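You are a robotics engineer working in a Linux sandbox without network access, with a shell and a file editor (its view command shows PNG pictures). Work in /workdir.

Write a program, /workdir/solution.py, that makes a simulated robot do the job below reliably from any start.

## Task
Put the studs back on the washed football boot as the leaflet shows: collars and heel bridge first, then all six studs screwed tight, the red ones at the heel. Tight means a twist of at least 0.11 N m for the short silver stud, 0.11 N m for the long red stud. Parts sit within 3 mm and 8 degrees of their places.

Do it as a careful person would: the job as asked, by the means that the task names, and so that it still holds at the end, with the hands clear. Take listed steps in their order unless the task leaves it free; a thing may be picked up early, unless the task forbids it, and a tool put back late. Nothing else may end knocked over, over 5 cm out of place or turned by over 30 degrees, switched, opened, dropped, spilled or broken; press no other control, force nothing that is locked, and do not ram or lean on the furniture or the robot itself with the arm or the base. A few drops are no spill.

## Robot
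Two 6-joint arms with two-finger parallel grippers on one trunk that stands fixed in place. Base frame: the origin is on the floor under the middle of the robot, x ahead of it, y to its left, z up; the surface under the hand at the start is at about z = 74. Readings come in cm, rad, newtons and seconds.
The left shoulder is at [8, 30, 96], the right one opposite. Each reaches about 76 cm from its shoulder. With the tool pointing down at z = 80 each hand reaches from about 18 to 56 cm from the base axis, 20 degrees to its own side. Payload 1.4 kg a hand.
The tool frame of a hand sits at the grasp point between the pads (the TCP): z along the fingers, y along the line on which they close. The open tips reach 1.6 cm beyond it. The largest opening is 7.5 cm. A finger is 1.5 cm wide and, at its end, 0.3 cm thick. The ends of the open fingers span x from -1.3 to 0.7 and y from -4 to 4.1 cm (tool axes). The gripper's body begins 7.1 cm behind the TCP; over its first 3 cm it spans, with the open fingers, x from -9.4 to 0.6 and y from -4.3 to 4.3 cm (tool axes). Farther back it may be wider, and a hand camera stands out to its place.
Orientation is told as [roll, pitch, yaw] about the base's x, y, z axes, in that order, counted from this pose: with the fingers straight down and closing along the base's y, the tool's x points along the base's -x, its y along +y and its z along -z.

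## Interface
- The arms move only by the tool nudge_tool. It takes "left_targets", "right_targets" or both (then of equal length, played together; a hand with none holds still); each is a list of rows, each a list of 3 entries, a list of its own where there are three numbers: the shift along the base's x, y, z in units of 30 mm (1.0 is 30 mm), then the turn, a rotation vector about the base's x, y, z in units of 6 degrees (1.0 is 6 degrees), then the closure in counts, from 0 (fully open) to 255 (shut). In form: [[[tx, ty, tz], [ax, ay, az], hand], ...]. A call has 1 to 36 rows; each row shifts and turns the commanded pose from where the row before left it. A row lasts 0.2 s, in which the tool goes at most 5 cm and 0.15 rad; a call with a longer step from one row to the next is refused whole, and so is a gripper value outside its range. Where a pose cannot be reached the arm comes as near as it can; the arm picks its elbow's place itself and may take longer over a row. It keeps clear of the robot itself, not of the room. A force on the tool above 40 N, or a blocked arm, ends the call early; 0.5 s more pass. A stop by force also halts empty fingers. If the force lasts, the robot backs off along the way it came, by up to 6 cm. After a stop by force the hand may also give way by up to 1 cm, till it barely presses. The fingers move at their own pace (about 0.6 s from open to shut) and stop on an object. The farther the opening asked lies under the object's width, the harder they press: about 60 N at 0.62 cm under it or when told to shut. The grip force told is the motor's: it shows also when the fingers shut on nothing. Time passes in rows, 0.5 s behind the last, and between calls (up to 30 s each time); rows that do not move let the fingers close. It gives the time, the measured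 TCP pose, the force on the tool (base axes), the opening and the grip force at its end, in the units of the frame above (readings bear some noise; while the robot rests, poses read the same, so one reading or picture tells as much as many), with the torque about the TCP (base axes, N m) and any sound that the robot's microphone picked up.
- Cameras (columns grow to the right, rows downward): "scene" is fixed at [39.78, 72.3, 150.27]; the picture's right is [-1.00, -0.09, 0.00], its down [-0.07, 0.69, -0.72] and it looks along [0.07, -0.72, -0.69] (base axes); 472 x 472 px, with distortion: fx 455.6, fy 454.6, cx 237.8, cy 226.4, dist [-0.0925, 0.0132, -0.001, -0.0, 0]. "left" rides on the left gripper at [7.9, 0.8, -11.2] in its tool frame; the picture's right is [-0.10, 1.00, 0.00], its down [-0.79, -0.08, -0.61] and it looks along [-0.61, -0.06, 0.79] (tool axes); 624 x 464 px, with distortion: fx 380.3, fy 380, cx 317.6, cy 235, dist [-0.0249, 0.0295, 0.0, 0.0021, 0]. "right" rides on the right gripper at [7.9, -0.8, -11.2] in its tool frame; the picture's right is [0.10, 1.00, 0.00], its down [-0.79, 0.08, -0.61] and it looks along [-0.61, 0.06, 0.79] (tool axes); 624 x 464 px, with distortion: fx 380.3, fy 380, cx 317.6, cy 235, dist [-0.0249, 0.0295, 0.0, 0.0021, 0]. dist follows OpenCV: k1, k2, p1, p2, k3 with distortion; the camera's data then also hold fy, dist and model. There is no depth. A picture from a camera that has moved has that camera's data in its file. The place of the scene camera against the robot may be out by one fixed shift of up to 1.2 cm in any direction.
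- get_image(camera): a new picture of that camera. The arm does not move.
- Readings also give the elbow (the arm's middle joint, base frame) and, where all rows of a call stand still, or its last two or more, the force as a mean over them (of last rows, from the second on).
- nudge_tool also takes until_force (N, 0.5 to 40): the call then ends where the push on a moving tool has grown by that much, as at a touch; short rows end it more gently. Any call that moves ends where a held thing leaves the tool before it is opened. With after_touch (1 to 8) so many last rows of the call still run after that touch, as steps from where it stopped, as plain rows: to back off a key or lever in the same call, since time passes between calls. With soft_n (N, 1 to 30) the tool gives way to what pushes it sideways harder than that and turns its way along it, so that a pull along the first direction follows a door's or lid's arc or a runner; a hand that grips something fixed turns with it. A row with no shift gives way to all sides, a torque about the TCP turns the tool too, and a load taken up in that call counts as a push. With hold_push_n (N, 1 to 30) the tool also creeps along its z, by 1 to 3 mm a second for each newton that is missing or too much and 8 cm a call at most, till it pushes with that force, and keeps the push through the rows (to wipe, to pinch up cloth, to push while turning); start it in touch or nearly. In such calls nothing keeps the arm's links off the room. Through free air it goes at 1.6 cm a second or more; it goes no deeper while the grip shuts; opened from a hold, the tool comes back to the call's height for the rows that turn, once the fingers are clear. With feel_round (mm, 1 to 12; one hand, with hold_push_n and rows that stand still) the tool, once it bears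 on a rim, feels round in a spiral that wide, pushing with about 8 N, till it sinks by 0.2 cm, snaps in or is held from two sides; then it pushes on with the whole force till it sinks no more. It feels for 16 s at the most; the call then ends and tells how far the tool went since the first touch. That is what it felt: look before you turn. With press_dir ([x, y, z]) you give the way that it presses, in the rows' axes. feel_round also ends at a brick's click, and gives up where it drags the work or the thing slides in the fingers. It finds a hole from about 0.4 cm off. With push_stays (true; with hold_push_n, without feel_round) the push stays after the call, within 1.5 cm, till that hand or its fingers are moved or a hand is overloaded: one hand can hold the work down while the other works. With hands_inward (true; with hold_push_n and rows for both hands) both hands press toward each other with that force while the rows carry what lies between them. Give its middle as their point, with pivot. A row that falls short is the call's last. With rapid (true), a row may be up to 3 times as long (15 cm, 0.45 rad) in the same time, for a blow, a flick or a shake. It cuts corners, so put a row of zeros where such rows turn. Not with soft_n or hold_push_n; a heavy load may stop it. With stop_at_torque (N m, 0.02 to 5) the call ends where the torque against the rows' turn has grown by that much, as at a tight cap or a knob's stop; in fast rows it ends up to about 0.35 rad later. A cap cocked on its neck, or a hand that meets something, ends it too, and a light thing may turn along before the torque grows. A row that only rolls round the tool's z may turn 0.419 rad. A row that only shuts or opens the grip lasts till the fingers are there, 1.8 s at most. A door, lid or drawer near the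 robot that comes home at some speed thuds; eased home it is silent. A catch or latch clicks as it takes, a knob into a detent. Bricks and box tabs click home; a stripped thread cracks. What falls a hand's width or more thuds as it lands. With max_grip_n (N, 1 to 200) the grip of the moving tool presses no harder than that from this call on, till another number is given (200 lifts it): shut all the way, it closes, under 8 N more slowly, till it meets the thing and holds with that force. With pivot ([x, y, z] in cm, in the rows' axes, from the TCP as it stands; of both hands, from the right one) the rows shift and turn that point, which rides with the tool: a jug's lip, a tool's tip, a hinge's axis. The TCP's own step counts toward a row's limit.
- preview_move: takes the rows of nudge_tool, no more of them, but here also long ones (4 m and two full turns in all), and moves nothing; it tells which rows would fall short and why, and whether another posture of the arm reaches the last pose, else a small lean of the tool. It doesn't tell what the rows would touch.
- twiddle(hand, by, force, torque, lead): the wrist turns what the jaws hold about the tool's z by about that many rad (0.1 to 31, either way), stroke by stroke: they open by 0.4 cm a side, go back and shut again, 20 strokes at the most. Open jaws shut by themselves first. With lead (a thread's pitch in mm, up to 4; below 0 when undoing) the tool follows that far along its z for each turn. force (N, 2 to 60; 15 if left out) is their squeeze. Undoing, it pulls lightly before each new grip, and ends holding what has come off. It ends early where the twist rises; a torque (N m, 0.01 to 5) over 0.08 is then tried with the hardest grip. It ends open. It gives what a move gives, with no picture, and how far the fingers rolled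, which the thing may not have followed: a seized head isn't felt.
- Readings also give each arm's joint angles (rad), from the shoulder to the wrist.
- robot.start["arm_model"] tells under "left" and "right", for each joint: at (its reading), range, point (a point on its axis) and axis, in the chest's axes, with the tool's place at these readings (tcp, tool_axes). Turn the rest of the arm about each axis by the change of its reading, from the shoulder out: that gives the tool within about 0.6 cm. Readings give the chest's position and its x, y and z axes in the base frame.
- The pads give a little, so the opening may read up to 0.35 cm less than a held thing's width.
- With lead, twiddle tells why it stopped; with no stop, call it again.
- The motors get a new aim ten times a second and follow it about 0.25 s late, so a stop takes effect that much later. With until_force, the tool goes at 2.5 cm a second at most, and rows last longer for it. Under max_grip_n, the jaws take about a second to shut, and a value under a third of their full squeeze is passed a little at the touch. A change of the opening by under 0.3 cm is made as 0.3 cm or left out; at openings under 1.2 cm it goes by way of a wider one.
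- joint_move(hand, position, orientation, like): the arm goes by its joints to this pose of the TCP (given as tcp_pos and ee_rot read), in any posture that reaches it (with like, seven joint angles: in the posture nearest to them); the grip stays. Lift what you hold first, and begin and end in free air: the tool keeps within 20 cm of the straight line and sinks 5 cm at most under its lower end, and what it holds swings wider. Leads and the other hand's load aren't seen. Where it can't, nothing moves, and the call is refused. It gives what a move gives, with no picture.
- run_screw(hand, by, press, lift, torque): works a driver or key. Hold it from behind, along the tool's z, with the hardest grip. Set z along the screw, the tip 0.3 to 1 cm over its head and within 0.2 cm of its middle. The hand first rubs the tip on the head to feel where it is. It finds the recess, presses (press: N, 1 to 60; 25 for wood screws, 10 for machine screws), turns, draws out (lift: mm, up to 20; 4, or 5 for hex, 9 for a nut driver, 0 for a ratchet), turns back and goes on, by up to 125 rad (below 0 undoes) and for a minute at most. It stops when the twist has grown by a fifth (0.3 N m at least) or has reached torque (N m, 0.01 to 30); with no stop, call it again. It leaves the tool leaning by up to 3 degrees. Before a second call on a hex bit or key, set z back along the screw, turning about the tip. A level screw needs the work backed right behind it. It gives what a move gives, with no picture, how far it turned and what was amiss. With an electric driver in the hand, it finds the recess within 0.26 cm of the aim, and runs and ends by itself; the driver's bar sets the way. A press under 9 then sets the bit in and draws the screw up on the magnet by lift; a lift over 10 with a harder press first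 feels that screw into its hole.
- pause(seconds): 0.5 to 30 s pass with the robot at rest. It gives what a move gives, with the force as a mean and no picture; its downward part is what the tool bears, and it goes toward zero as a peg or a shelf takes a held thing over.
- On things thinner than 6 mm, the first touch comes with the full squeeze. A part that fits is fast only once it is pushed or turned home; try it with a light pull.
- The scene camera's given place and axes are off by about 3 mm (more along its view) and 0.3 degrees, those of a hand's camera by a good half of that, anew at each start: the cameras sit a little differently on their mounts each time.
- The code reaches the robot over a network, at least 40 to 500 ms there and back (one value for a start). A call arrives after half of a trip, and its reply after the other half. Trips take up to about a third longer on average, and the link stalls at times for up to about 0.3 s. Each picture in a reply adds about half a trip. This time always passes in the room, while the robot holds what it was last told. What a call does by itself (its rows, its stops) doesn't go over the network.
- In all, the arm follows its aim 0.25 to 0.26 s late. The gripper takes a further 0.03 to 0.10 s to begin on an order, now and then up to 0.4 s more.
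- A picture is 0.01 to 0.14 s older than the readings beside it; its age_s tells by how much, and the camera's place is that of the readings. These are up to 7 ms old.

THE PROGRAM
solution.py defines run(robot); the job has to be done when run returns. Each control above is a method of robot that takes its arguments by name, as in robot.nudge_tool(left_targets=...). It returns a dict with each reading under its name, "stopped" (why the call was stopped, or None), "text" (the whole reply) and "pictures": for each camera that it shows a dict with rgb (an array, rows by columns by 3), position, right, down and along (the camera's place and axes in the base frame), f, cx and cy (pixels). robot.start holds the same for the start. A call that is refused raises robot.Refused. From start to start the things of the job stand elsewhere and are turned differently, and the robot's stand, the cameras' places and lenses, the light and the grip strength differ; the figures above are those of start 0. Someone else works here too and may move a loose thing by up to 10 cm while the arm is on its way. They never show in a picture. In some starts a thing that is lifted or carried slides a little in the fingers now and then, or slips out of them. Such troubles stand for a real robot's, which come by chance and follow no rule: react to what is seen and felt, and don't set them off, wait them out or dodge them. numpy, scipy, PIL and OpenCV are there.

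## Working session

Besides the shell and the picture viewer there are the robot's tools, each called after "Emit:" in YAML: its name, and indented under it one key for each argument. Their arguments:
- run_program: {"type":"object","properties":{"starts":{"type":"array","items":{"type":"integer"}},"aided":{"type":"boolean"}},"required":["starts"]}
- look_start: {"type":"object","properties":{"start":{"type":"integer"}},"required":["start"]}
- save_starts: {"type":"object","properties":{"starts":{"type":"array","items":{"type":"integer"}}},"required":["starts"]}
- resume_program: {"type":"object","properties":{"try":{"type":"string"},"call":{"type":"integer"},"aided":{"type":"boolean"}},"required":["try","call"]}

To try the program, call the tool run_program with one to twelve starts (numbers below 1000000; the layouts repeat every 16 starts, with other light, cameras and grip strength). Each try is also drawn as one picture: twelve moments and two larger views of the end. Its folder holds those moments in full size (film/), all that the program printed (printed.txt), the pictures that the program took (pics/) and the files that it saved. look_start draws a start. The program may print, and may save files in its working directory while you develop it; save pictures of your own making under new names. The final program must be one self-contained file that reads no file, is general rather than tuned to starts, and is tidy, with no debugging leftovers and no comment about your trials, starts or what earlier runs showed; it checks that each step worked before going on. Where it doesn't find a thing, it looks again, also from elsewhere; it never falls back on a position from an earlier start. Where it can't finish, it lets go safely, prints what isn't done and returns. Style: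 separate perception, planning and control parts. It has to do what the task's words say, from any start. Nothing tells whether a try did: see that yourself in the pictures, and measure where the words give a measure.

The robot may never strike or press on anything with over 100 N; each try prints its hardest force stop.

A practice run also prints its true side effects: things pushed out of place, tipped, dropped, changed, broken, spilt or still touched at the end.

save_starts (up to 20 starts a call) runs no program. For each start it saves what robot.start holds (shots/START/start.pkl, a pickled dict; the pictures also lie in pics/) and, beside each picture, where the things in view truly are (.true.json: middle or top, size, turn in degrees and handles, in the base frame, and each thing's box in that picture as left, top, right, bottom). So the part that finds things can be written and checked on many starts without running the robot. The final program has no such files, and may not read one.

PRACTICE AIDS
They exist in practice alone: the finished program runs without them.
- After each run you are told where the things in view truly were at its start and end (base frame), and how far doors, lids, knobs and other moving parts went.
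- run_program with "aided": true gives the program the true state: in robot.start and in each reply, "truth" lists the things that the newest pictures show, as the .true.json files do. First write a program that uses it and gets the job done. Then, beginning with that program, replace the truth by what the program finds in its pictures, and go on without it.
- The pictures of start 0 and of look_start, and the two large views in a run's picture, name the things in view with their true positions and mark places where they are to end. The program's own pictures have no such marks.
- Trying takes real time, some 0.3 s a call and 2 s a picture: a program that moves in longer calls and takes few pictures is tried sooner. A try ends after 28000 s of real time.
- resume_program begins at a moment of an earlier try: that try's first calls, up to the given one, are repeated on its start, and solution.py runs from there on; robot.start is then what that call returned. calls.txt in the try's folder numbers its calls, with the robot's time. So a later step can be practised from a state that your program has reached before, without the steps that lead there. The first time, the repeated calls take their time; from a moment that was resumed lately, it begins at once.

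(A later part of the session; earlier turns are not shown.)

View /workdir/pics/m.png

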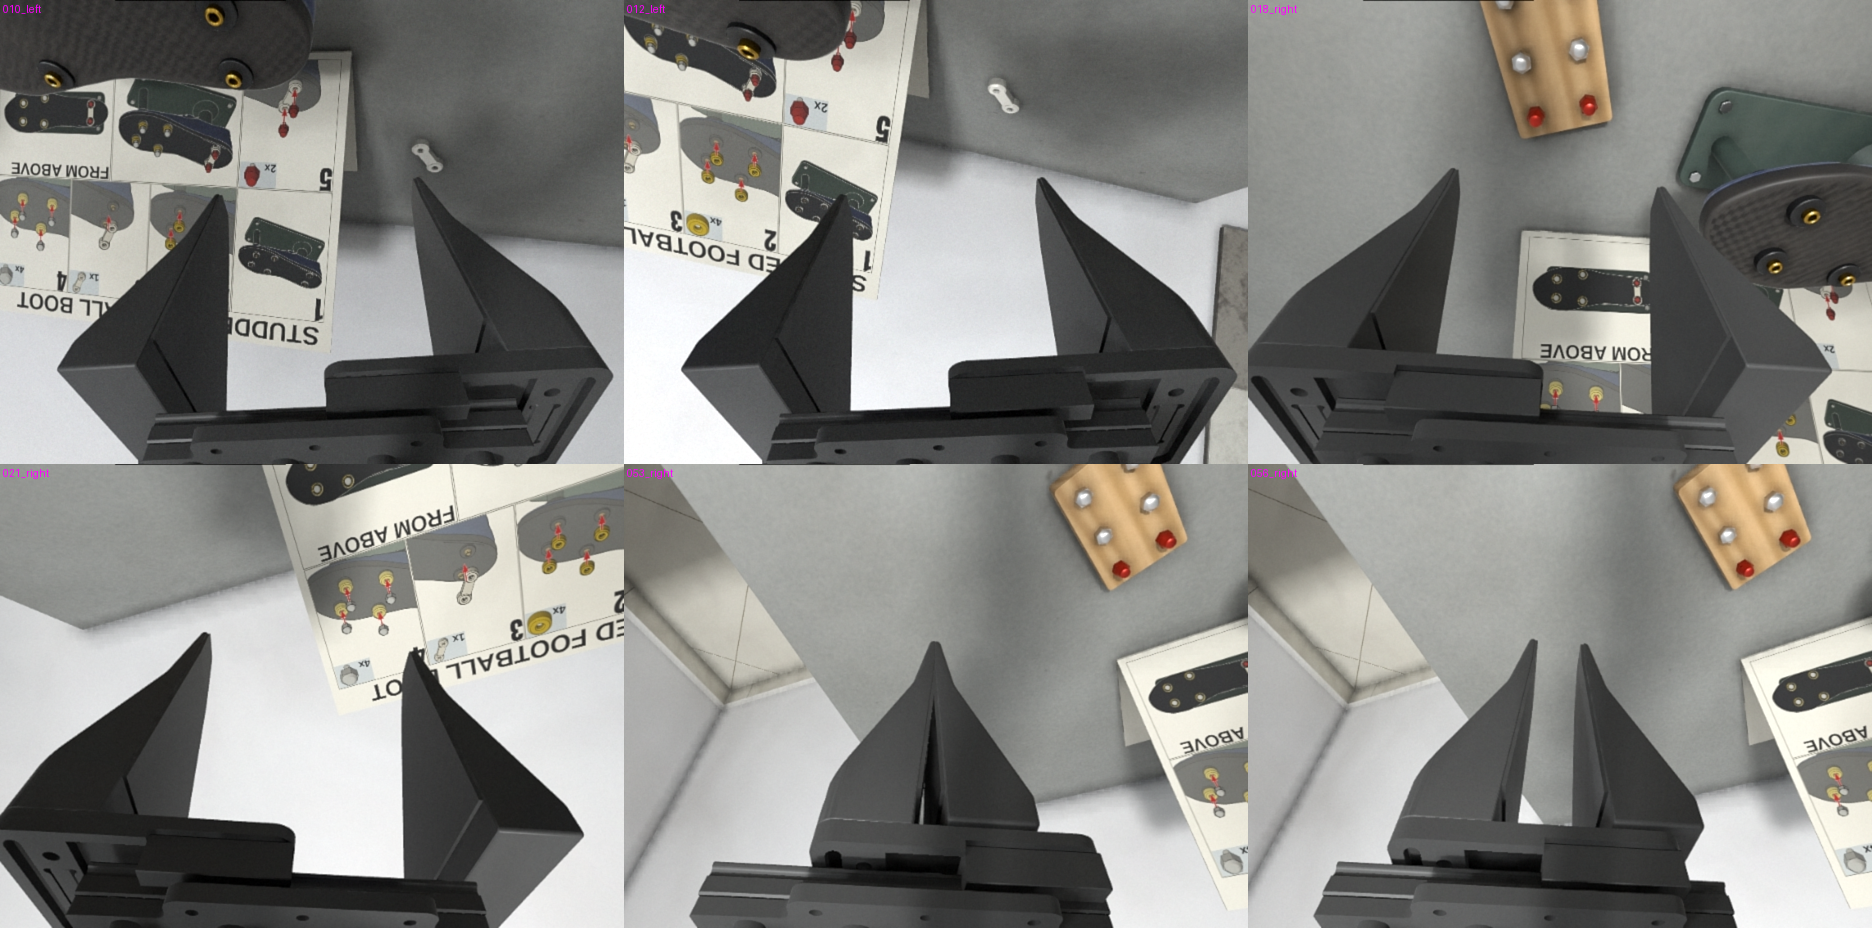

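```bash
cd /workdir; cat > dev/geo.py <<'EOF'
import numpy as np, json, cv2
from PIL import Image
def load(path):
    path=path[:-4] if path.endswith('.png') else path
    d=json.load(open(path+'.json'))
    for k in ('position','right','down','along','dist'): d[k]=np.array(d[k],float)
    d['rgb']=np.array(Image.open(path+'.png').convert('RGB'))
    return d
def K(c): return np.array([[c['f'],0,c['cx']],[0,c['fy'],c['cy']],[0,0,1]])
def Rc(c): return np.array([c['right'],c['down'],c['along']]).T
def rays(c,uv):
    n=cv2.undistortPoints(np.array(uv,float).reshape(-1,1,2),K(c),c['dist']).reshape(-1,2)
    d=np.c_[n,np.ones(len(n))]@Rc(c).T
    return d/np.linalg.norm(d,axis=1,keepdims=True)
def onplane(c,uv,z):
    d=rays(c,uv); return c['position']+d*((z-c['position'][2])/d[:,2])[:,None]
def proj(c,P):
    Q=(np.array(P,float).reshape(-1,3)-c['position'])@Rc(c)
    return cv2.projectPoints(Q,np.zeros(3),np.zeros(3),K(c),c['dist'])[0].reshape(-1,2)
def tri(obs):
    A=np.zeros((3,3));b=np.zeros(3)
    for c,uv in obs:
        d=rays(c,[uv])[0]; M=np.eye(3)-np.outer(d,d); A+=M;b+=M@c['position']
    return np.linalg.solve(A,b)
EOF
cd dev; python3 -c "
from geo import *
P='../runs/003_start2/pics/'
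s=load(P+'003_scene'); a=load(P+'010_left'); b=load(P+'018_right')
Image.fromarray(s['rgb'][140:270,130:330]).resize((1200,780),Image.LANCZOS).save('../pics/m.png')
print(tri([(s,(176,168)),(a,(233,78))]),tri([(s,(172,188)),(a,(214,16))]),tri([(s,(245,175)),(a,(53,78))]))
print(tri([(s,(276,180)),(b,(527,267-0))]),tri([(s,(275,203)),(b,(563,216))]),tri([(s,(245,175)),(b,(600,280))]))
"
```

```text
[51.89335694 11.68816796 91.03258612] [48.0574562  11.59578992 90.96342809] [53.13442918 -0.72517251 90.70693258]
[52.77937935 -6.56629658 88.44015679] [47.98556042 -7.09474783 88.85947653] [52.64212938 -0.8209549  88.73807682]
```

View /workdir/pics/m.png

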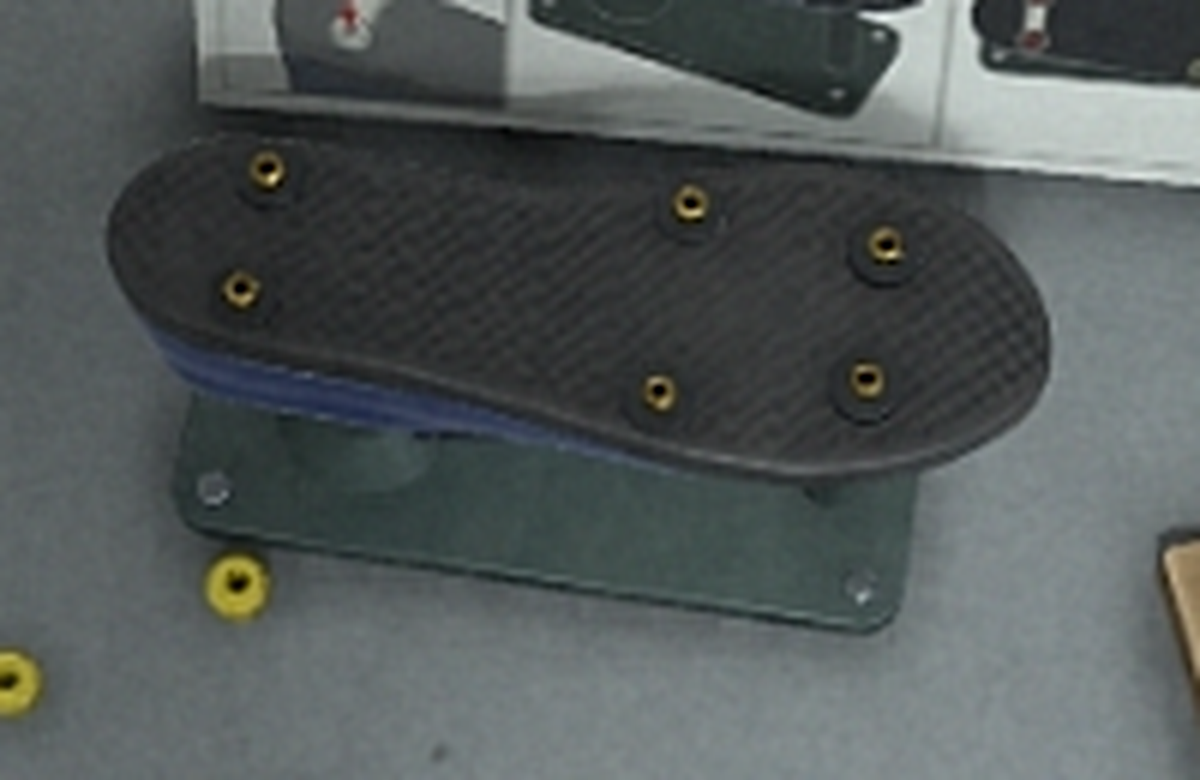

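Emit:
save_starts:
  starts: [16,17,18,19,20,21,22,23,24,25,26,27,28,29,30,31,34,50,66,82]

```text
shots/16: start.pkl, pics/000_scene.true.json, pics/000_right.true.json, pics/000_left.true.json
shots/17: start.pkl, pics/000_scene.true.json, pics/000_right.true.json, pics/000_left.true.json
shots/18: start.pkl, pics/000_scene.true.json, pics/000_right.true.json, pics/000_left.true.json
shots/19: start.pkl, pics/000_scene.true.json, pics/000_right.true.json, pics/000_left.true.json
shots/20: start.pkl, pics/000_scene.true.json, pics/000_right.true.json, pics/000_left.true.json
shots/21: start.pkl, pics/000_scene.true.json, pics/000_right.true.json, pics/000_left.true.json
shots/22: start.pkl, pics/000_scene.true.json, pics/000_right.true.json, pics/000_left.true.json
shots/23: start.pkl, pics/000_scene.true.json, pics/000_right.true.json, pics/000_left.true.json
shots/24: start.pkl, pics/000_scene.true.json, pics/000_right.true.json, pics/000_left.true.json
shots/25: start.pkl, pics/000_scene.true.json, pics/000_right.true.json, pics/000_left.true.json
shots/26: start.pkl, pics/000_scene.true.json, pics/000_right.true.json, pics/000_left.true.json
shots/27: start.pkl, pics/000_scene.true.json, pics/000_right.true.json, pics/000_left.true.json
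shots/28: start.pkl, pics/000_scene.true.json, pics/000_right.true.json, pics/000_left.true.json
shots/29: start.pkl, pics/000_scene.true.json, pics/000_right.true.json, pics/000_left.true.json
shots/30: start.pkl, pics/000_scene.true.json, pics/000_right.true.json, pics/000_left.true.json
shots/31: start.pkl, pics/000_scene.true.json, pics/000_right.true.json, pics/000_left.true.json
shots/34: start.pkl, pics/000_scene.true.json, pics/000_right.true.json, pics/000_left.true.json
shots/50: start.pkl, pics/000_scene.true.json, pics/000_right.true.json, pics/000_left.true.json
shots/66: start.pkl, pics/000_scene.true.json, pics/000_right.true.json, pics/000_left.true.json
shots/82: start.pkl, pics/000_scene.true.json, pics/000_right.true.json, pics/000_left.true.json
```

```bash
cd /workdir; python3 -c "
from PIL import Image
import pickle,json
L=list(range(16,32))+[34,50,66,82]
ims=[Image.open(f'shots/{i}/pics/000_scene.png') for i in L]
w,h=ims[0].size
M=Image.new('RGB',(w*5,h*4))
for i,im in enumerate(ims): M.paste(im,((i%5)*w,(i//5)*h))
M.resize((w*4,h*16//5)).save(f'pics/m.png')
for i in L:
    s=pickle.load(open(f'shots/{i}/start.pkl','rb'))
    t=json.load(open(f'shots/{i}/pics/000_scene.true.json'))
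    print(i,i%16,s['pictures']['scene']['position'],s['pictures']['scene']['f'],s['pictures']['right']['f'],s['left_tcp_pos'],s['right_tcp_pos'],[(th['centre'][:2],th['yaw']) for th in t['things'] if 'block' in th['name'] or 'bridge' in th['name'] or th['tilt']])
"
```

```text
16 0 [ 17.61  82.14 185.72] 590.9 380.3 [39.67, 30.17, 88.36] [39.67, -30.15, 88.34] [([73.0, 19.2], 116.0), ([46.5, -26.8], -95.0)]
17 1 [  3.22   1.47 148.64] 237.2 380.3 [39.98, 29.94, 88.32] [39.9, -30.03, 88.35] [([77.0, 37.6], -70.0), ([50.0, -5.5], 152.0), ([44.8, -15.0], -79.0)]
18 2 [ 17.28  -9.68 184.04] 540.0 380.3 [39.82, 30.17, 88.3] [39.77, -30.21, 88.32] [([75.6, 27.8], 127.0), ([44.6, -24.1], -68.0)]
19 3 [ -9.27  36.79 159.23] 590.9 380.3 [39.46, 29.83, 88.65] [18.72, -62.76, 88.42] [([51.0, -4.9], -99.0), ([52.5, -47.4], -106.0)]
20 4 [  4.7   51.55 163.43] 442.0 380.3 [39.81, 29.92, 88.42] [39.78, -29.96, 88.28] [([65.3, 30.9], 5.0), ([40.9, -19.2], -71.0)]
21 5 [ 25.92  13.99 180.49] 468.8 380.3 [39.79, 30.19, 88.31] [39.79, -29.96, 88.2] [([61.6, 15.1], 30.0), ([51.6, -31.6], 78.0), ([43.3, -23.8], -92.0)]
22 6 [ 72.38 -35.38 167.47] 590.9 380.3 [30.43, 29.86, 88.65] [39.75, -30.17, 88.34] [([29.9, 46.2], -156.0), ([60.7, 15.7], -69.0)]
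23 7 [ -2.08 -34.61 207.57] 562.1 380.3 [39.75, 29.98, 88.37] [39.92, -30.15, 88.33] [([62.3, 16.4], -170.0), ([48.4, -38.3], -59.0)]
24 8 [ 28.47  65.37 159.76] 460.6 380.3 [39.72, 30.07, 88.37] [39.84, -30.17, 88.33] [([73.9, 21.4], -144.0), ([50.1, -28.5], -76.0)]
25 9 [ 33.    58.81 170.85] 498.4 380.3 [39.87, 30.05, 88.37] [39.76, -29.98, 88.34] [([67.0, 39.3], 174.0), ([45.0, -16.1], -79.0)]
26 10 [ 33.59  -8.24 179.9 ] 476.9 380.3 [39.74, 30.05, 88.35] [39.75, -29.94, 88.34] [([64.9, 26.1], 172.0), ([51.4, -22.4], -113.0)]
27 11 [  4.31   8.65 179.19] 513.3 380.3 [39.69, 29.97, 88.34] [39.79, -30.13, 88.34] [([68.3, 28.4], -101.0), ([48.3, -24.7], -89.0)]
28 12 [ 15.59 -35.02 183.52] 493.6 380.3 [39.83, 29.99, 88.36] [26.64, -58.96, 88.19] [([56.0, 16.7], -1.0), ([48.2, -35.3], -69.0)]
29 13 [ 32.41  10.77 181.67] 504.5 380.3 [39.75, 30.2, 88.43] [39.77, -30.17, 88.34] [([59.0, 33.9], 153.0), ([46.2, -25.2], -66.0)]
30 14 [ 20.6  -17.07 178.94] 502.1 380.3 [39.91, 29.91, 88.35] [39.74, -30.12, 88.3] [([67.7, 37.2], -142.0), ([48.3, -20.0], -84.0), ([44.9, -7.2], -128.0)]
31 15 [  4.08   1.34 149.73] 241.0 380.3 [39.47, 29.96, 88.56] [39.39, -30.2, 88.32] [([57.3, 38.0], 168.0), ([54.1, -21.9], -85.0)]
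34 2 [ 16.4   -9.18 183.76] 511.1 380.3 [39.86, 30.21, 88.36] [39.77, -30.11, 88.35] [([75.6, 27.8], 127.0), ([44.6, -24.1], -68.0)]
50 2 [ -1.89 -74.74 118.95] 505.0 380.3 [39.86, 30.06, 88.36] [39.74, -30.12, 88.34] [([75.6, 27.8], 127.0), ([44.6, -24.1], -68.0)]
66 2 [ 12.5   -6.17 182.55] 554.8 380.3 [39.87, 30.14, 88.36] [39.77, -29.93, 88.32] [([75.6, 27.8], 127.0), ([44.6, -24.1], -68.0)]
82 2 [ -9.25 -68.26 188.07] 590.9 380.3 [39.87, 30.14, 88.36] [39.8, -29.95, 88.33] [([75.6, 27.8], 127.0), ([44.6, -24.1], -68.0)]
```

View /workdir/pics/m.png

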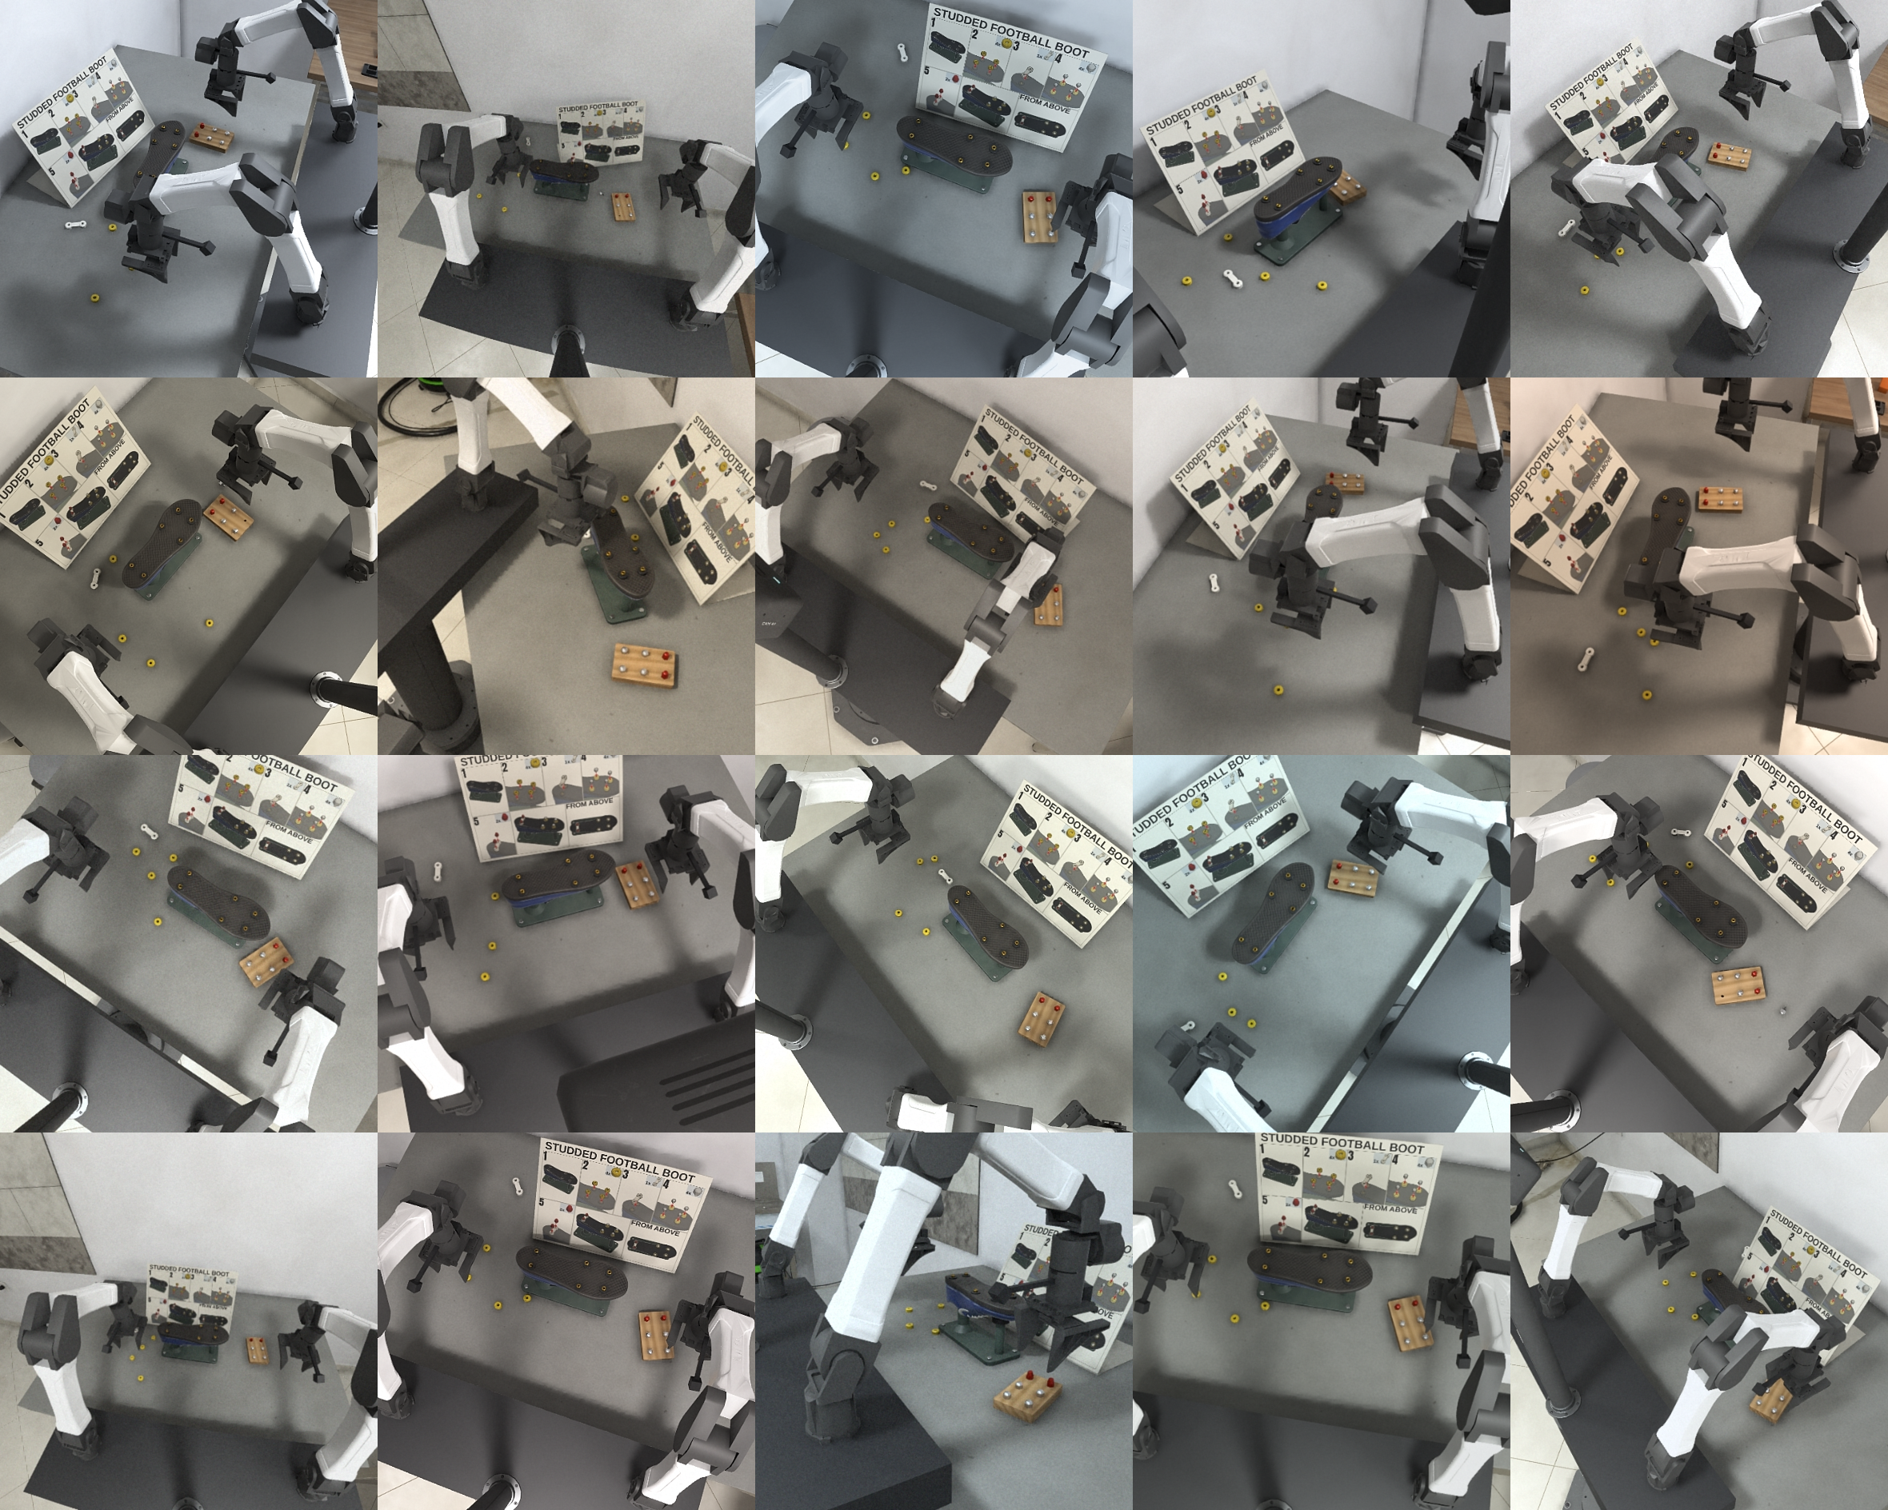

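```bash
cd /workdir/dev; cat > sock0.py <<'EOF'
from geo import *
from scipy import ndimage as ni
import itertools
def cands(c):
    im=c['rgb'].astype(float)
    med=np.median(im.reshape(-1,3),axis=0); im=im/med*med.mean()
    y=(im[...,0]+im[...,1])/2-im[...,2]
    s=c['f']/500
    g=ni.gaussian_filter(y,2.0*s)-ni.gaussian_filter(y,6*s)
    v=ni.median_filter(im.mean(2),int(21*s)|1)
    pk=(g==ni.maximum_filter(g,7))&(g>4)&(v<0.75*med.mean())
    vv,uu=np.nonzero(pk); out=[]
    for u,v_ in zip(uu,vv):
        r=int(round(4*s))+1
        if min(u,v_)<r or max(u,v_)>471-r: continue
        w=np.clip(y[v_-r:v_+r+1,u-r:u+r+1]-10,0,25)
        if w.sum()==0: continue
        cy,cx=ni.center_of_mass(w); out.append((u-r+cx,v_-r+cy))
    return np.array(out)
T=np.array([[-9.5,2],[-9.5,-2],[3.0,3],[3.0,-3],[9,2.3],[9,-2.3]])
def fit(P,T=T):
    best=(0,None,None)
    for i,j in itertools.permutations(range(len(P)),2):
        for a,b in [(0,5),(1,4),(2,5),(3,4),(0,3),(1,2)]:
            d=P[j]-P[i]; e=T[b]-T[a]
            if abs(np.linalg.norm(d)-np.linalg.norm(e))>1.5: continue
            th=np.arctan2(d[1],d[0])-np.arctan2(e[1],e[0]); R=np.array([[np.cos(th),-np.sin(th)],[np.sin(th),np.cos(th)]])
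            Q=(T-(T[a]+T[b])/2)@R.T+(P[i]+P[j])/2
            D=np.linalg.norm(Q[:,None]-P[None],axis=2)
            sc=np.sum(np.clip(1.2-D.min(1),0,None))
            if sc>best[0]: best=(sc,np.where(D.min(1)<1.2,D.argmin(1),-1),Q)
    return best
if __name__=='__main__':
  for lay in range(16):
    obs=[]
    for st in range(lay,100,16):
        try: c=load(f'../shots/{st}/pics/000_scene')
        except: continue
        uv=cands(c)
        if len(uv)<4: continue
        P=onplane(c,uv,88.5)[:,:2]; sc,idx,Q=fit(P)
        if idx is None: continue
        print(lay,st,len(uv),round(sc,1),(idx>=0).sum(),Q.round(1).tolist())
        if (idx>=0).all(): obs.append((c,uv[idx]))
    if len(obs)>1 and max(np.linalg.norm(a[0]['position']-b[0]['position']) for a in obs for b in obs)>40:
        X=np.array([tri([(c,u[k]) for c,u in obs]) for k in range(6)]); print('   TRI',X.round(2).tolist())
        d=lambda a,b: round(np.linalg.norm(X[a,:2]-X[b,:2]),2)
        m=(X[0::2]+X[1::2])[:,:2]/2
        print('   ',d(0,1),d(2,3),d(4,5),np.linalg.norm(m[1]-m[0]).round(2),np.linalg.norm(m[2]-m[1]).round(2))
EOF
python3 sock0.py
```

```text
0 0 10 4.0 4 [[57.2, 4.8], [53.2, 4.7], [58.6, -7.6], [52.6, -7.8], [58.1, -13.7], [53.5, -13.8]]
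0 16 13 5.4 6 [[58.7, 5.8], [54.7, 5.8], [59.9, -6.7], [53.9, -6.8], [59.2, -12.7], [54.6, -12.7]]
1 1 5 4.1 4 [[53.2, 20.5], [49.2, 20.1], [55.2, 8.1], [49.3, 7.6], [55.1, 2.1], [50.5, 1.7]]
1 17 19 4.3 6 [[53.7, 22.0], [49.7, 21.9], [54.9, 9.5], [48.9, 9.4], [54.4, 3.5], [49.8, 3.4]]
2 2 12 4.9 6 [[52.6, 11.9], [48.6, 11.9], [53.7, -0.5], [47.7, -0.6], [53.1, -6.5], [48.5, -6.6]]
2 18 11 5.1 6 [[53.1, 11.8], [49.1, 11.7], [54.2, -0.7], [48.2, -0.8], [53.5, -6.7], [48.9, -6.8]]
2 34 12 5.1 6 [[52.6, 11.5], [48.6, 11.5], [53.6, -1.0], [47.6, -1.0], [52.9, -7.0], [48.3, -7.0]]
2 50 9 2.3 2 [[50.5, 15.6], [46.7, 14.6], [54.8, 3.9], [49.0, 2.3], [55.7, -2.1], [51.3, -3.3]]
2 66 11 4.8 6 [[53.7, 13.0], [49.7, 13.0], [54.7, 0.5], [48.7, 0.5], [53.9, -5.5], [49.3, -5.5]]
2 82 9 2.9 3 [[53.6, 11.8], [49.6, 11.9], [54.4, -0.7], [48.4, -0.6], [53.5, -6.7], [48.9, -6.6]]
3 3 24 4.9 6 [[51.8, -16.3], [47.8, -16.4], [53.0, -28.8], [47.0, -28.9], [52.3, -34.8], [47.7, -34.9]]
3 19 14 4.7 6 [[54.6, -19.9], [50.6, -20.0], [55.7, -32.4], [49.7, -32.5], [55.1, -38.4], [50.5, -38.5]]
   TRI [[51.65, -17.59, 90.71], [47.68, -17.65, 90.68], [52.63, -30.3, 90.64], [46.45, -30.39, 90.65], [52.24, -36.3, 90.61], [47.85, -36.35, 90.66]]
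    3.97 6.18 4.39 12.73 6.0
4 4 11 5.5 6 [[51.9, 11.0], [47.9, 11.0], [52.9, -1.5], [46.9, -1.5], [52.3, -7.5], [47.7, -7.5]]
4 20 8 4.0 4 [[68.5, -4.8], [67.9, -0.9], [56.3, -7.9], [55.4, -1.9], [50.3, -8.2], [49.6, -3.6]]
5 5 16 5.3 6 [[52.0, 7.3], [48.0, 7.3], [53.0, -5.2], [47.0, -5.2], [52.3, -11.2], [47.7, -11.2]]
5 21 13 5.4 6 [[51.3, 6.3], [47.3, 6.2], [52.4, -6.2], [46.4, -6.3], [51.8, -12.2], [47.2, -12.3]]
6 6 10 4.1 4 [[38.8, 41.6], [36.1, 38.7], [48.7, 33.9], [44.6, 29.5], [52.6, 29.4], [49.5, 26.0]]
6 22 15 4.1 5 [[38.5, 43.6], [35.8, 40.6], [48.4, 35.8], [44.3, 31.4], [52.3, 31.3], [49.2, 27.9]]
7 7 9 4.0 4 [[51.6, 0.6], [47.6, 0.4], [53.1, -11.8], [47.1, -12.1], [52.7, -17.8], [48.1, -18.0]]
7 23 8 5.3 6 [[51.6, 2.4], [47.6, 2.3], [52.8, -10.1], [46.8, -10.2], [52.2, -16.1], [47.6, -16.2]]
8 8 10 4.9 6 [[52.7, 10.1], [48.7, 10.1], [53.7, -2.4], [47.7, -2.4], [53.0, -8.4], [48.4, -8.4]]
8 24 11 4.1 4 [[51.9, 8.9], [47.9, 8.7], [53.5, -3.5], [47.5, -3.8], [53.1, -9.6], [48.5, -9.8]]
9 9 12 4.4 5 [[55.9, 16.0], [51.9, 15.8], [57.5, 3.5], [51.5, 3.3], [57.1, -2.5], [52.5, -2.7]]
9 25 9 4.4 5 [[56.3, 15.3], [52.3, 15.2], [57.8, 2.9], [51.8, 2.6], [57.3, -3.1], [52.7, -3.3]]
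10 10 14 5.1 6 [[57.9, 6.7], [53.9, 6.7], [58.9, -5.8], [52.9, -5.8], [58.2, -11.8], [53.6, -11.8]]
10 26 17 5.2 6 [[57.3, 7.8], [53.3, 7.7], [58.4, -4.7], [52.4, -4.8], [57.7, -10.7], [53.1, -10.8]]
11 11 12 4.8 6 [[52.5, 7.4], [48.5, 7.3], [53.6, -5.1], [47.6, -5.2], [53.0, -11.1], [48.4, -11.2]]
11 27 11 4.9 6 [[53.4, 6.9], [49.4, 6.9], [54.5, -5.6], [48.5, -5.6], [53.8, -11.6], [49.2, -11.6]]
12 12 15 4.5 6 [[54.2, 1.1], [50.2, 1.1], [55.2, -11.4], [49.2, -11.4], [54.5, -17.4], [49.9, -17.4]]
12 28 13 5.1 6 [[52.6, 1.2], [48.6, 1.2], [53.7, -11.3], [47.7, -11.3], [53.0, -17.3], [48.4, -17.3]]
   TRI [[52.8, 1.71, 89.11], [48.79, 1.68, 89.02], [53.6, -11.26, 89.18], [47.37, -11.28, 89.09], [53.21, -17.34, 89.16], [48.76, -17.37, 89.15]]
    4.0 6.22 4.45 12.97 6.11
13 13 15 4.7 6 [[56.0, 5.3], [52.0, 5.2], [57.1, -7.2], [51.1, -7.3], [56.5, -13.2], [51.9, -13.3]]
13 29 13 4.9 6 [[58.2, 7.3], [54.2, 7.3], [59.3, -5.2], [53.3, -5.2], [58.6, -11.2], [54.0, -11.2]]
   TRI [[56.45, 7.96, 92.03], [52.47, 8.01, 92.11], [57.29, -4.57, 92.0], [51.17, -4.57, 92.0], [56.85, -10.48, 92.04], [52.56, -10.49, 91.98]]
    3.98 6.12 4.29 12.56 5.93
14 14 12 5.1 6 [[52.8, 21.3], [48.8, 21.3], [53.9, 8.8], [47.9, 8.8], [53.3, 2.8], [48.7, 2.8]]
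14 30 14 5.0 6 [[51.7, 21.8], [47.7, 21.8], [52.8, 9.4], [46.8, 9.3], [52.1, 3.4], [47.5, 3.3]]
15 15 10 4.8 6 [[52.1, 17.8], [48.1, 17.8], [53.2, 5.3], [47.2, 5.3], [52.5, -0.7], [47.9, -0.7]]
15 31 26 4.3 6 [[53.8, 17.5], [49.8, 17.5], [54.8, 5.0], [48.8, 5.0], [54.2, -1.0], [49.6, -1.0]]
```

```bash
cd /workdir/dev; cat > kin.py <<'EOF'
import numpy as np
from scipy.spatial.transform import Rotation as Rot
R0=np.diag([-1.,1.,-1.])
def rot_of(rpy): return Rot.from_euler('xyz',rpy).as_matrix()@R0
def rv(v): return Rot.from_rotvec(v).as_matrix()
def tool_rot(yaw,tilt,roll=0.):
    return rv([0,0,yaw])@rv([0,-tilt,0])@rv([0,0,roll])@R0
def unit(v): return v/np.linalg.norm(v)
def wrap(a): return (a+np.pi)%(2*np.pi)-np.pi
J=[0,1,3,4,5,6]
class Kin:
    def __init__(s,start,side):
        m=start['arm_model'][side]; c=np.array(start['chest position']); c=np.array([0,0,96.])
        s.at=np.array(m['at'])[J]; s.rng=np.array(m['range'])[J]
        s.pt=np.array(m['point'])[J]+c; s.ax=np.array(m['axis'])[J]; s.ax/=np.linalg.norm(s.ax,axis=1,keepdims=True)
        s.tcp=np.array(m['tcp'])+c; s.R=Rot.from_matrix(np.array(m['tool_axes']).T).as_matrix()
    def frames(s,q):
        R=np.eye(3);t=np.zeros(3);P=[];A=[]
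        for i in range(6):
            P.append(R@s.pt[i]+t);A.append(R@s.ax[i])
            Ri=rv(s.ax[i]*(q[i]-s.at[i])); t=t+R@(s.pt[i]-Ri@s.pt[i]); R=R@Ri
        return R@s.tcp+t,R@s.R,np.array(P),np.array(A)
    def fk(s,q): return s.frames(q)[:2]
    def ikn(s,p,R,q):
        q=np.array(q,float)
        for it in range(30):
            pp,RR,P,A=s.frames(q)
            e=np.r_[p-pp,20*Rot.from_matrix(R@RR.T).as_rotvec()]
            if np.abs(e).max()<1e-5: break
            Jm=np.r_[np.cross(A,pp-P).T,20*A.T]
            q+=np.clip(np.linalg.solve(Jm.T@Jm+1e-3*np.eye(6),Jm.T@e),-.3,.3)
        return q
EOF
python3 -c "
from kin import *
import pickle
np.set_printoptions(precision=4,suppress=True,linewidth=150)
for st in (0,3,6):
  s=pickle.load(open(f'../shots/{st}/start.pkl','rb'))
  for side in ('left','right'):
    k=Kin(s,side)
    p,R,P,A=k.frames([0,0,np.pi/2,0,np.pi/2,0])
    print(st,side,p,'\n',R.round(4).tolist(),'\n',P.round(2).tolist(),'\n',A.round(4).tolist())
    c=s['pictures'][side]; Rt=rot_of(s[side+'_ee_rot'])
    print('cam',Rt.T@(c['position']-s[side+'_tcp_pos']),(Rt.T@np.array([c['right'],c['down'],c['along']]).T).T.round(4).tolist())
s=pickle.load(open(f'../shots/2/start.pkl','rb'));k=Kin(s,'left')
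print(k.fk([0.0, 0.375, 1.234, 1.529, 1.574, 0.002]))
"
```

```text
0 left [ 56.538   30.0049 123.993 ] 
 [[-0.0001, 0.0001, 1.0], [-0.0001, 1.0, -0.0001], [-1.0, -0.0001, -0.0001]] 
 [[6.0, 30.0, 91.91], [8.0, 29.99, 96.0], [8.0, 30.0, 122.4], [32.5, 30.0, 128.4], [39.9, 30.0, 132.35], [43.43, 30.01, 128.4]] 
 [[0.0, 0.0, -1.0], [-0.0, 1.0, 0.0], [-0.0, 1.0, -0.0], [-0.0, 1.0, 0.0], [0.0001, 0.0, 1.0], [-1.0, 0.0001, 0.0001]]
cam [  7.8863   0.7362 -11.2372] [[-0.0974, 0.9953, 0.0005], [-0.7878, -0.0767, -0.6112], [-0.6084, -0.0599, 0.7915]]
0 right [ 56.531  -29.9938 123.9986] 
 [[0.0, -0.0001, 1.0], [0.0, 1.0, 0.0001], [-1.0, 0.0, 0.0]] 
 [[6.0, -30.0, 91.91], [8.0, -29.99, 96.0], [8.0, -30.0, 122.4], [32.5, -29.99, 128.4], [39.9, -30.0, 132.35], [43.43, -30.0, 128.4]] 
 [[0.0, 0.0, 1.0], [-0.0001, 1.0, 0.0], [-0.0001, 1.0, -0.0], [-0.0001, 1.0, 0.0], [0.0, 0.0, -1.0], [1.0, 0.0001, 0.0]]
cam [  7.8065  -0.7951 -11.268 ] [[0.096, 0.9954, -0.0005], [-0.7883, 0.0757, -0.6108], [-0.6078, 0.0591, 0.7919]]
3 left [ 56.538   30.0022 123.9972] 
 [[-0.0001, 0.0001, 1.0], [0.0, 1.0, -0.0001], [-1.0, 0.0, -0.0001]] 
 [[6.0, 30.0, 91.91], [8.0, 29.99, 96.0], [8.0, 30.0, 122.4], [32.5, 30.0, 128.4], [39.91, 30.0, 132.35], [43.43, 30.0, 128.4]] 
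 [[0.0, 0.0, -1.0], [0.0, 1.0, 0.0], [0.0, 1.0, 0.0], [0.0, 1.0, 0.0], [0.0001, 0.0, 1.0], [-1.0, 0.0001, 0.0001]]
cam [  7.8923   0.8263 -11.25  ] [[-0.0964, 0.9953, 0.0005], [-0.7862, -0.0758, -0.6133], [-0.6104, -0.0594, 0.7898]]
3 right [ 56.5287 -30.0019 124.0016] 
 [[-0.0, -0.0001, 1.0], [0.0001, 1.0, 0.0001], [-1.0, 0.0001, -0.0]] 
 [[6.0, -30.0, 91.91], [8.0, -30.0, 96.0], [8.0, -30.0, 122.39], [32.5, -29.99, 128.4], [39.9, -30.0, 132.35], [43.43, -30.0, 128.4]] 
 [[0.0, 0.0, 1.0], [-0.0001, 1.0, 0.0], [-0.0001, 1.0, -0.0], [-0.0001, 1.0, -0.0], [-0.0, -0.0, -1.0], [1.0, 0.0001, -0.0001]]
cam [  7.9501  -0.8293 -11.2305] [[0.0977, 0.9953, -0.0008], [-0.7856, 0.0766, -0.6139], [-0.6108, 0.0606, 0.7894]]
6 left [ 56.5276  30.0058 124.0008] 
 [[0.0, -0.0, 1.0], [-0.0, 1.0, 0.0], [-1.0, -0.0, 0.0]] 
 [[6.0, 30.0, 91.91], [8.0, 29.99, 96.0], [8.0, 30.0, 122.4], [32.5, 30.0, 128.4], [39.9, 30.0, 132.35], [43.43, 30.0, 128.4]] 
 [[0.0, 0.0, -1.0], [-0.0001, 1.0, 0.0], [-0.0001, 1.0, 0.0], [-0.0001, 1.0, 0.0], [-0.0, -0.0, 1.0], [-1.0, -0.0, -0.0]]
cam [  7.899    0.8063 -11.2511] [[-0.0963, 0.9954, -0.0001], [-0.7862, -0.076, -0.6132], [-0.6104, -0.0589, 0.79]]
6 right [ 56.5306 -29.9968 123.9984] 
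 [[0.0, -0.0001, 1.0], [0.0001, 1.0, 0.0001], [-1.0, 0.0001, 0.0]] 
 [[6.0, -30.0, 91.91], [8.0, -30.0, 96.0], [7.99, -30.0, 122.4], [32.5, -30.0, 128.4], [39.9, -30.0, 132.35], [43.43, -30.0, 128.4]] 
 [[0.0, 0.0, 1.0], [-0.0001, 1.0, 0.0], [-0.0001, 1.0, 0.0], [-0.0001, 1.0, -0.0], [0.0, 0.0, -1.0], [1.0, 0.0001, 0.0]]
cam [  7.9545  -0.7684 -11.2525] [[0.0995, 0.995, -0.0001], [-0.787, 0.0787, -0.6121], [-0.609, 0.0609, 0.7909]]
(array([ 38.0704,  30.0479, 101.5846]), array([[-1.    , -0.0021,  0.0038],
       [-0.0021,  1.    ,  0.0033],
       [-0.0038,  0.0032, -1.    ]]))
```

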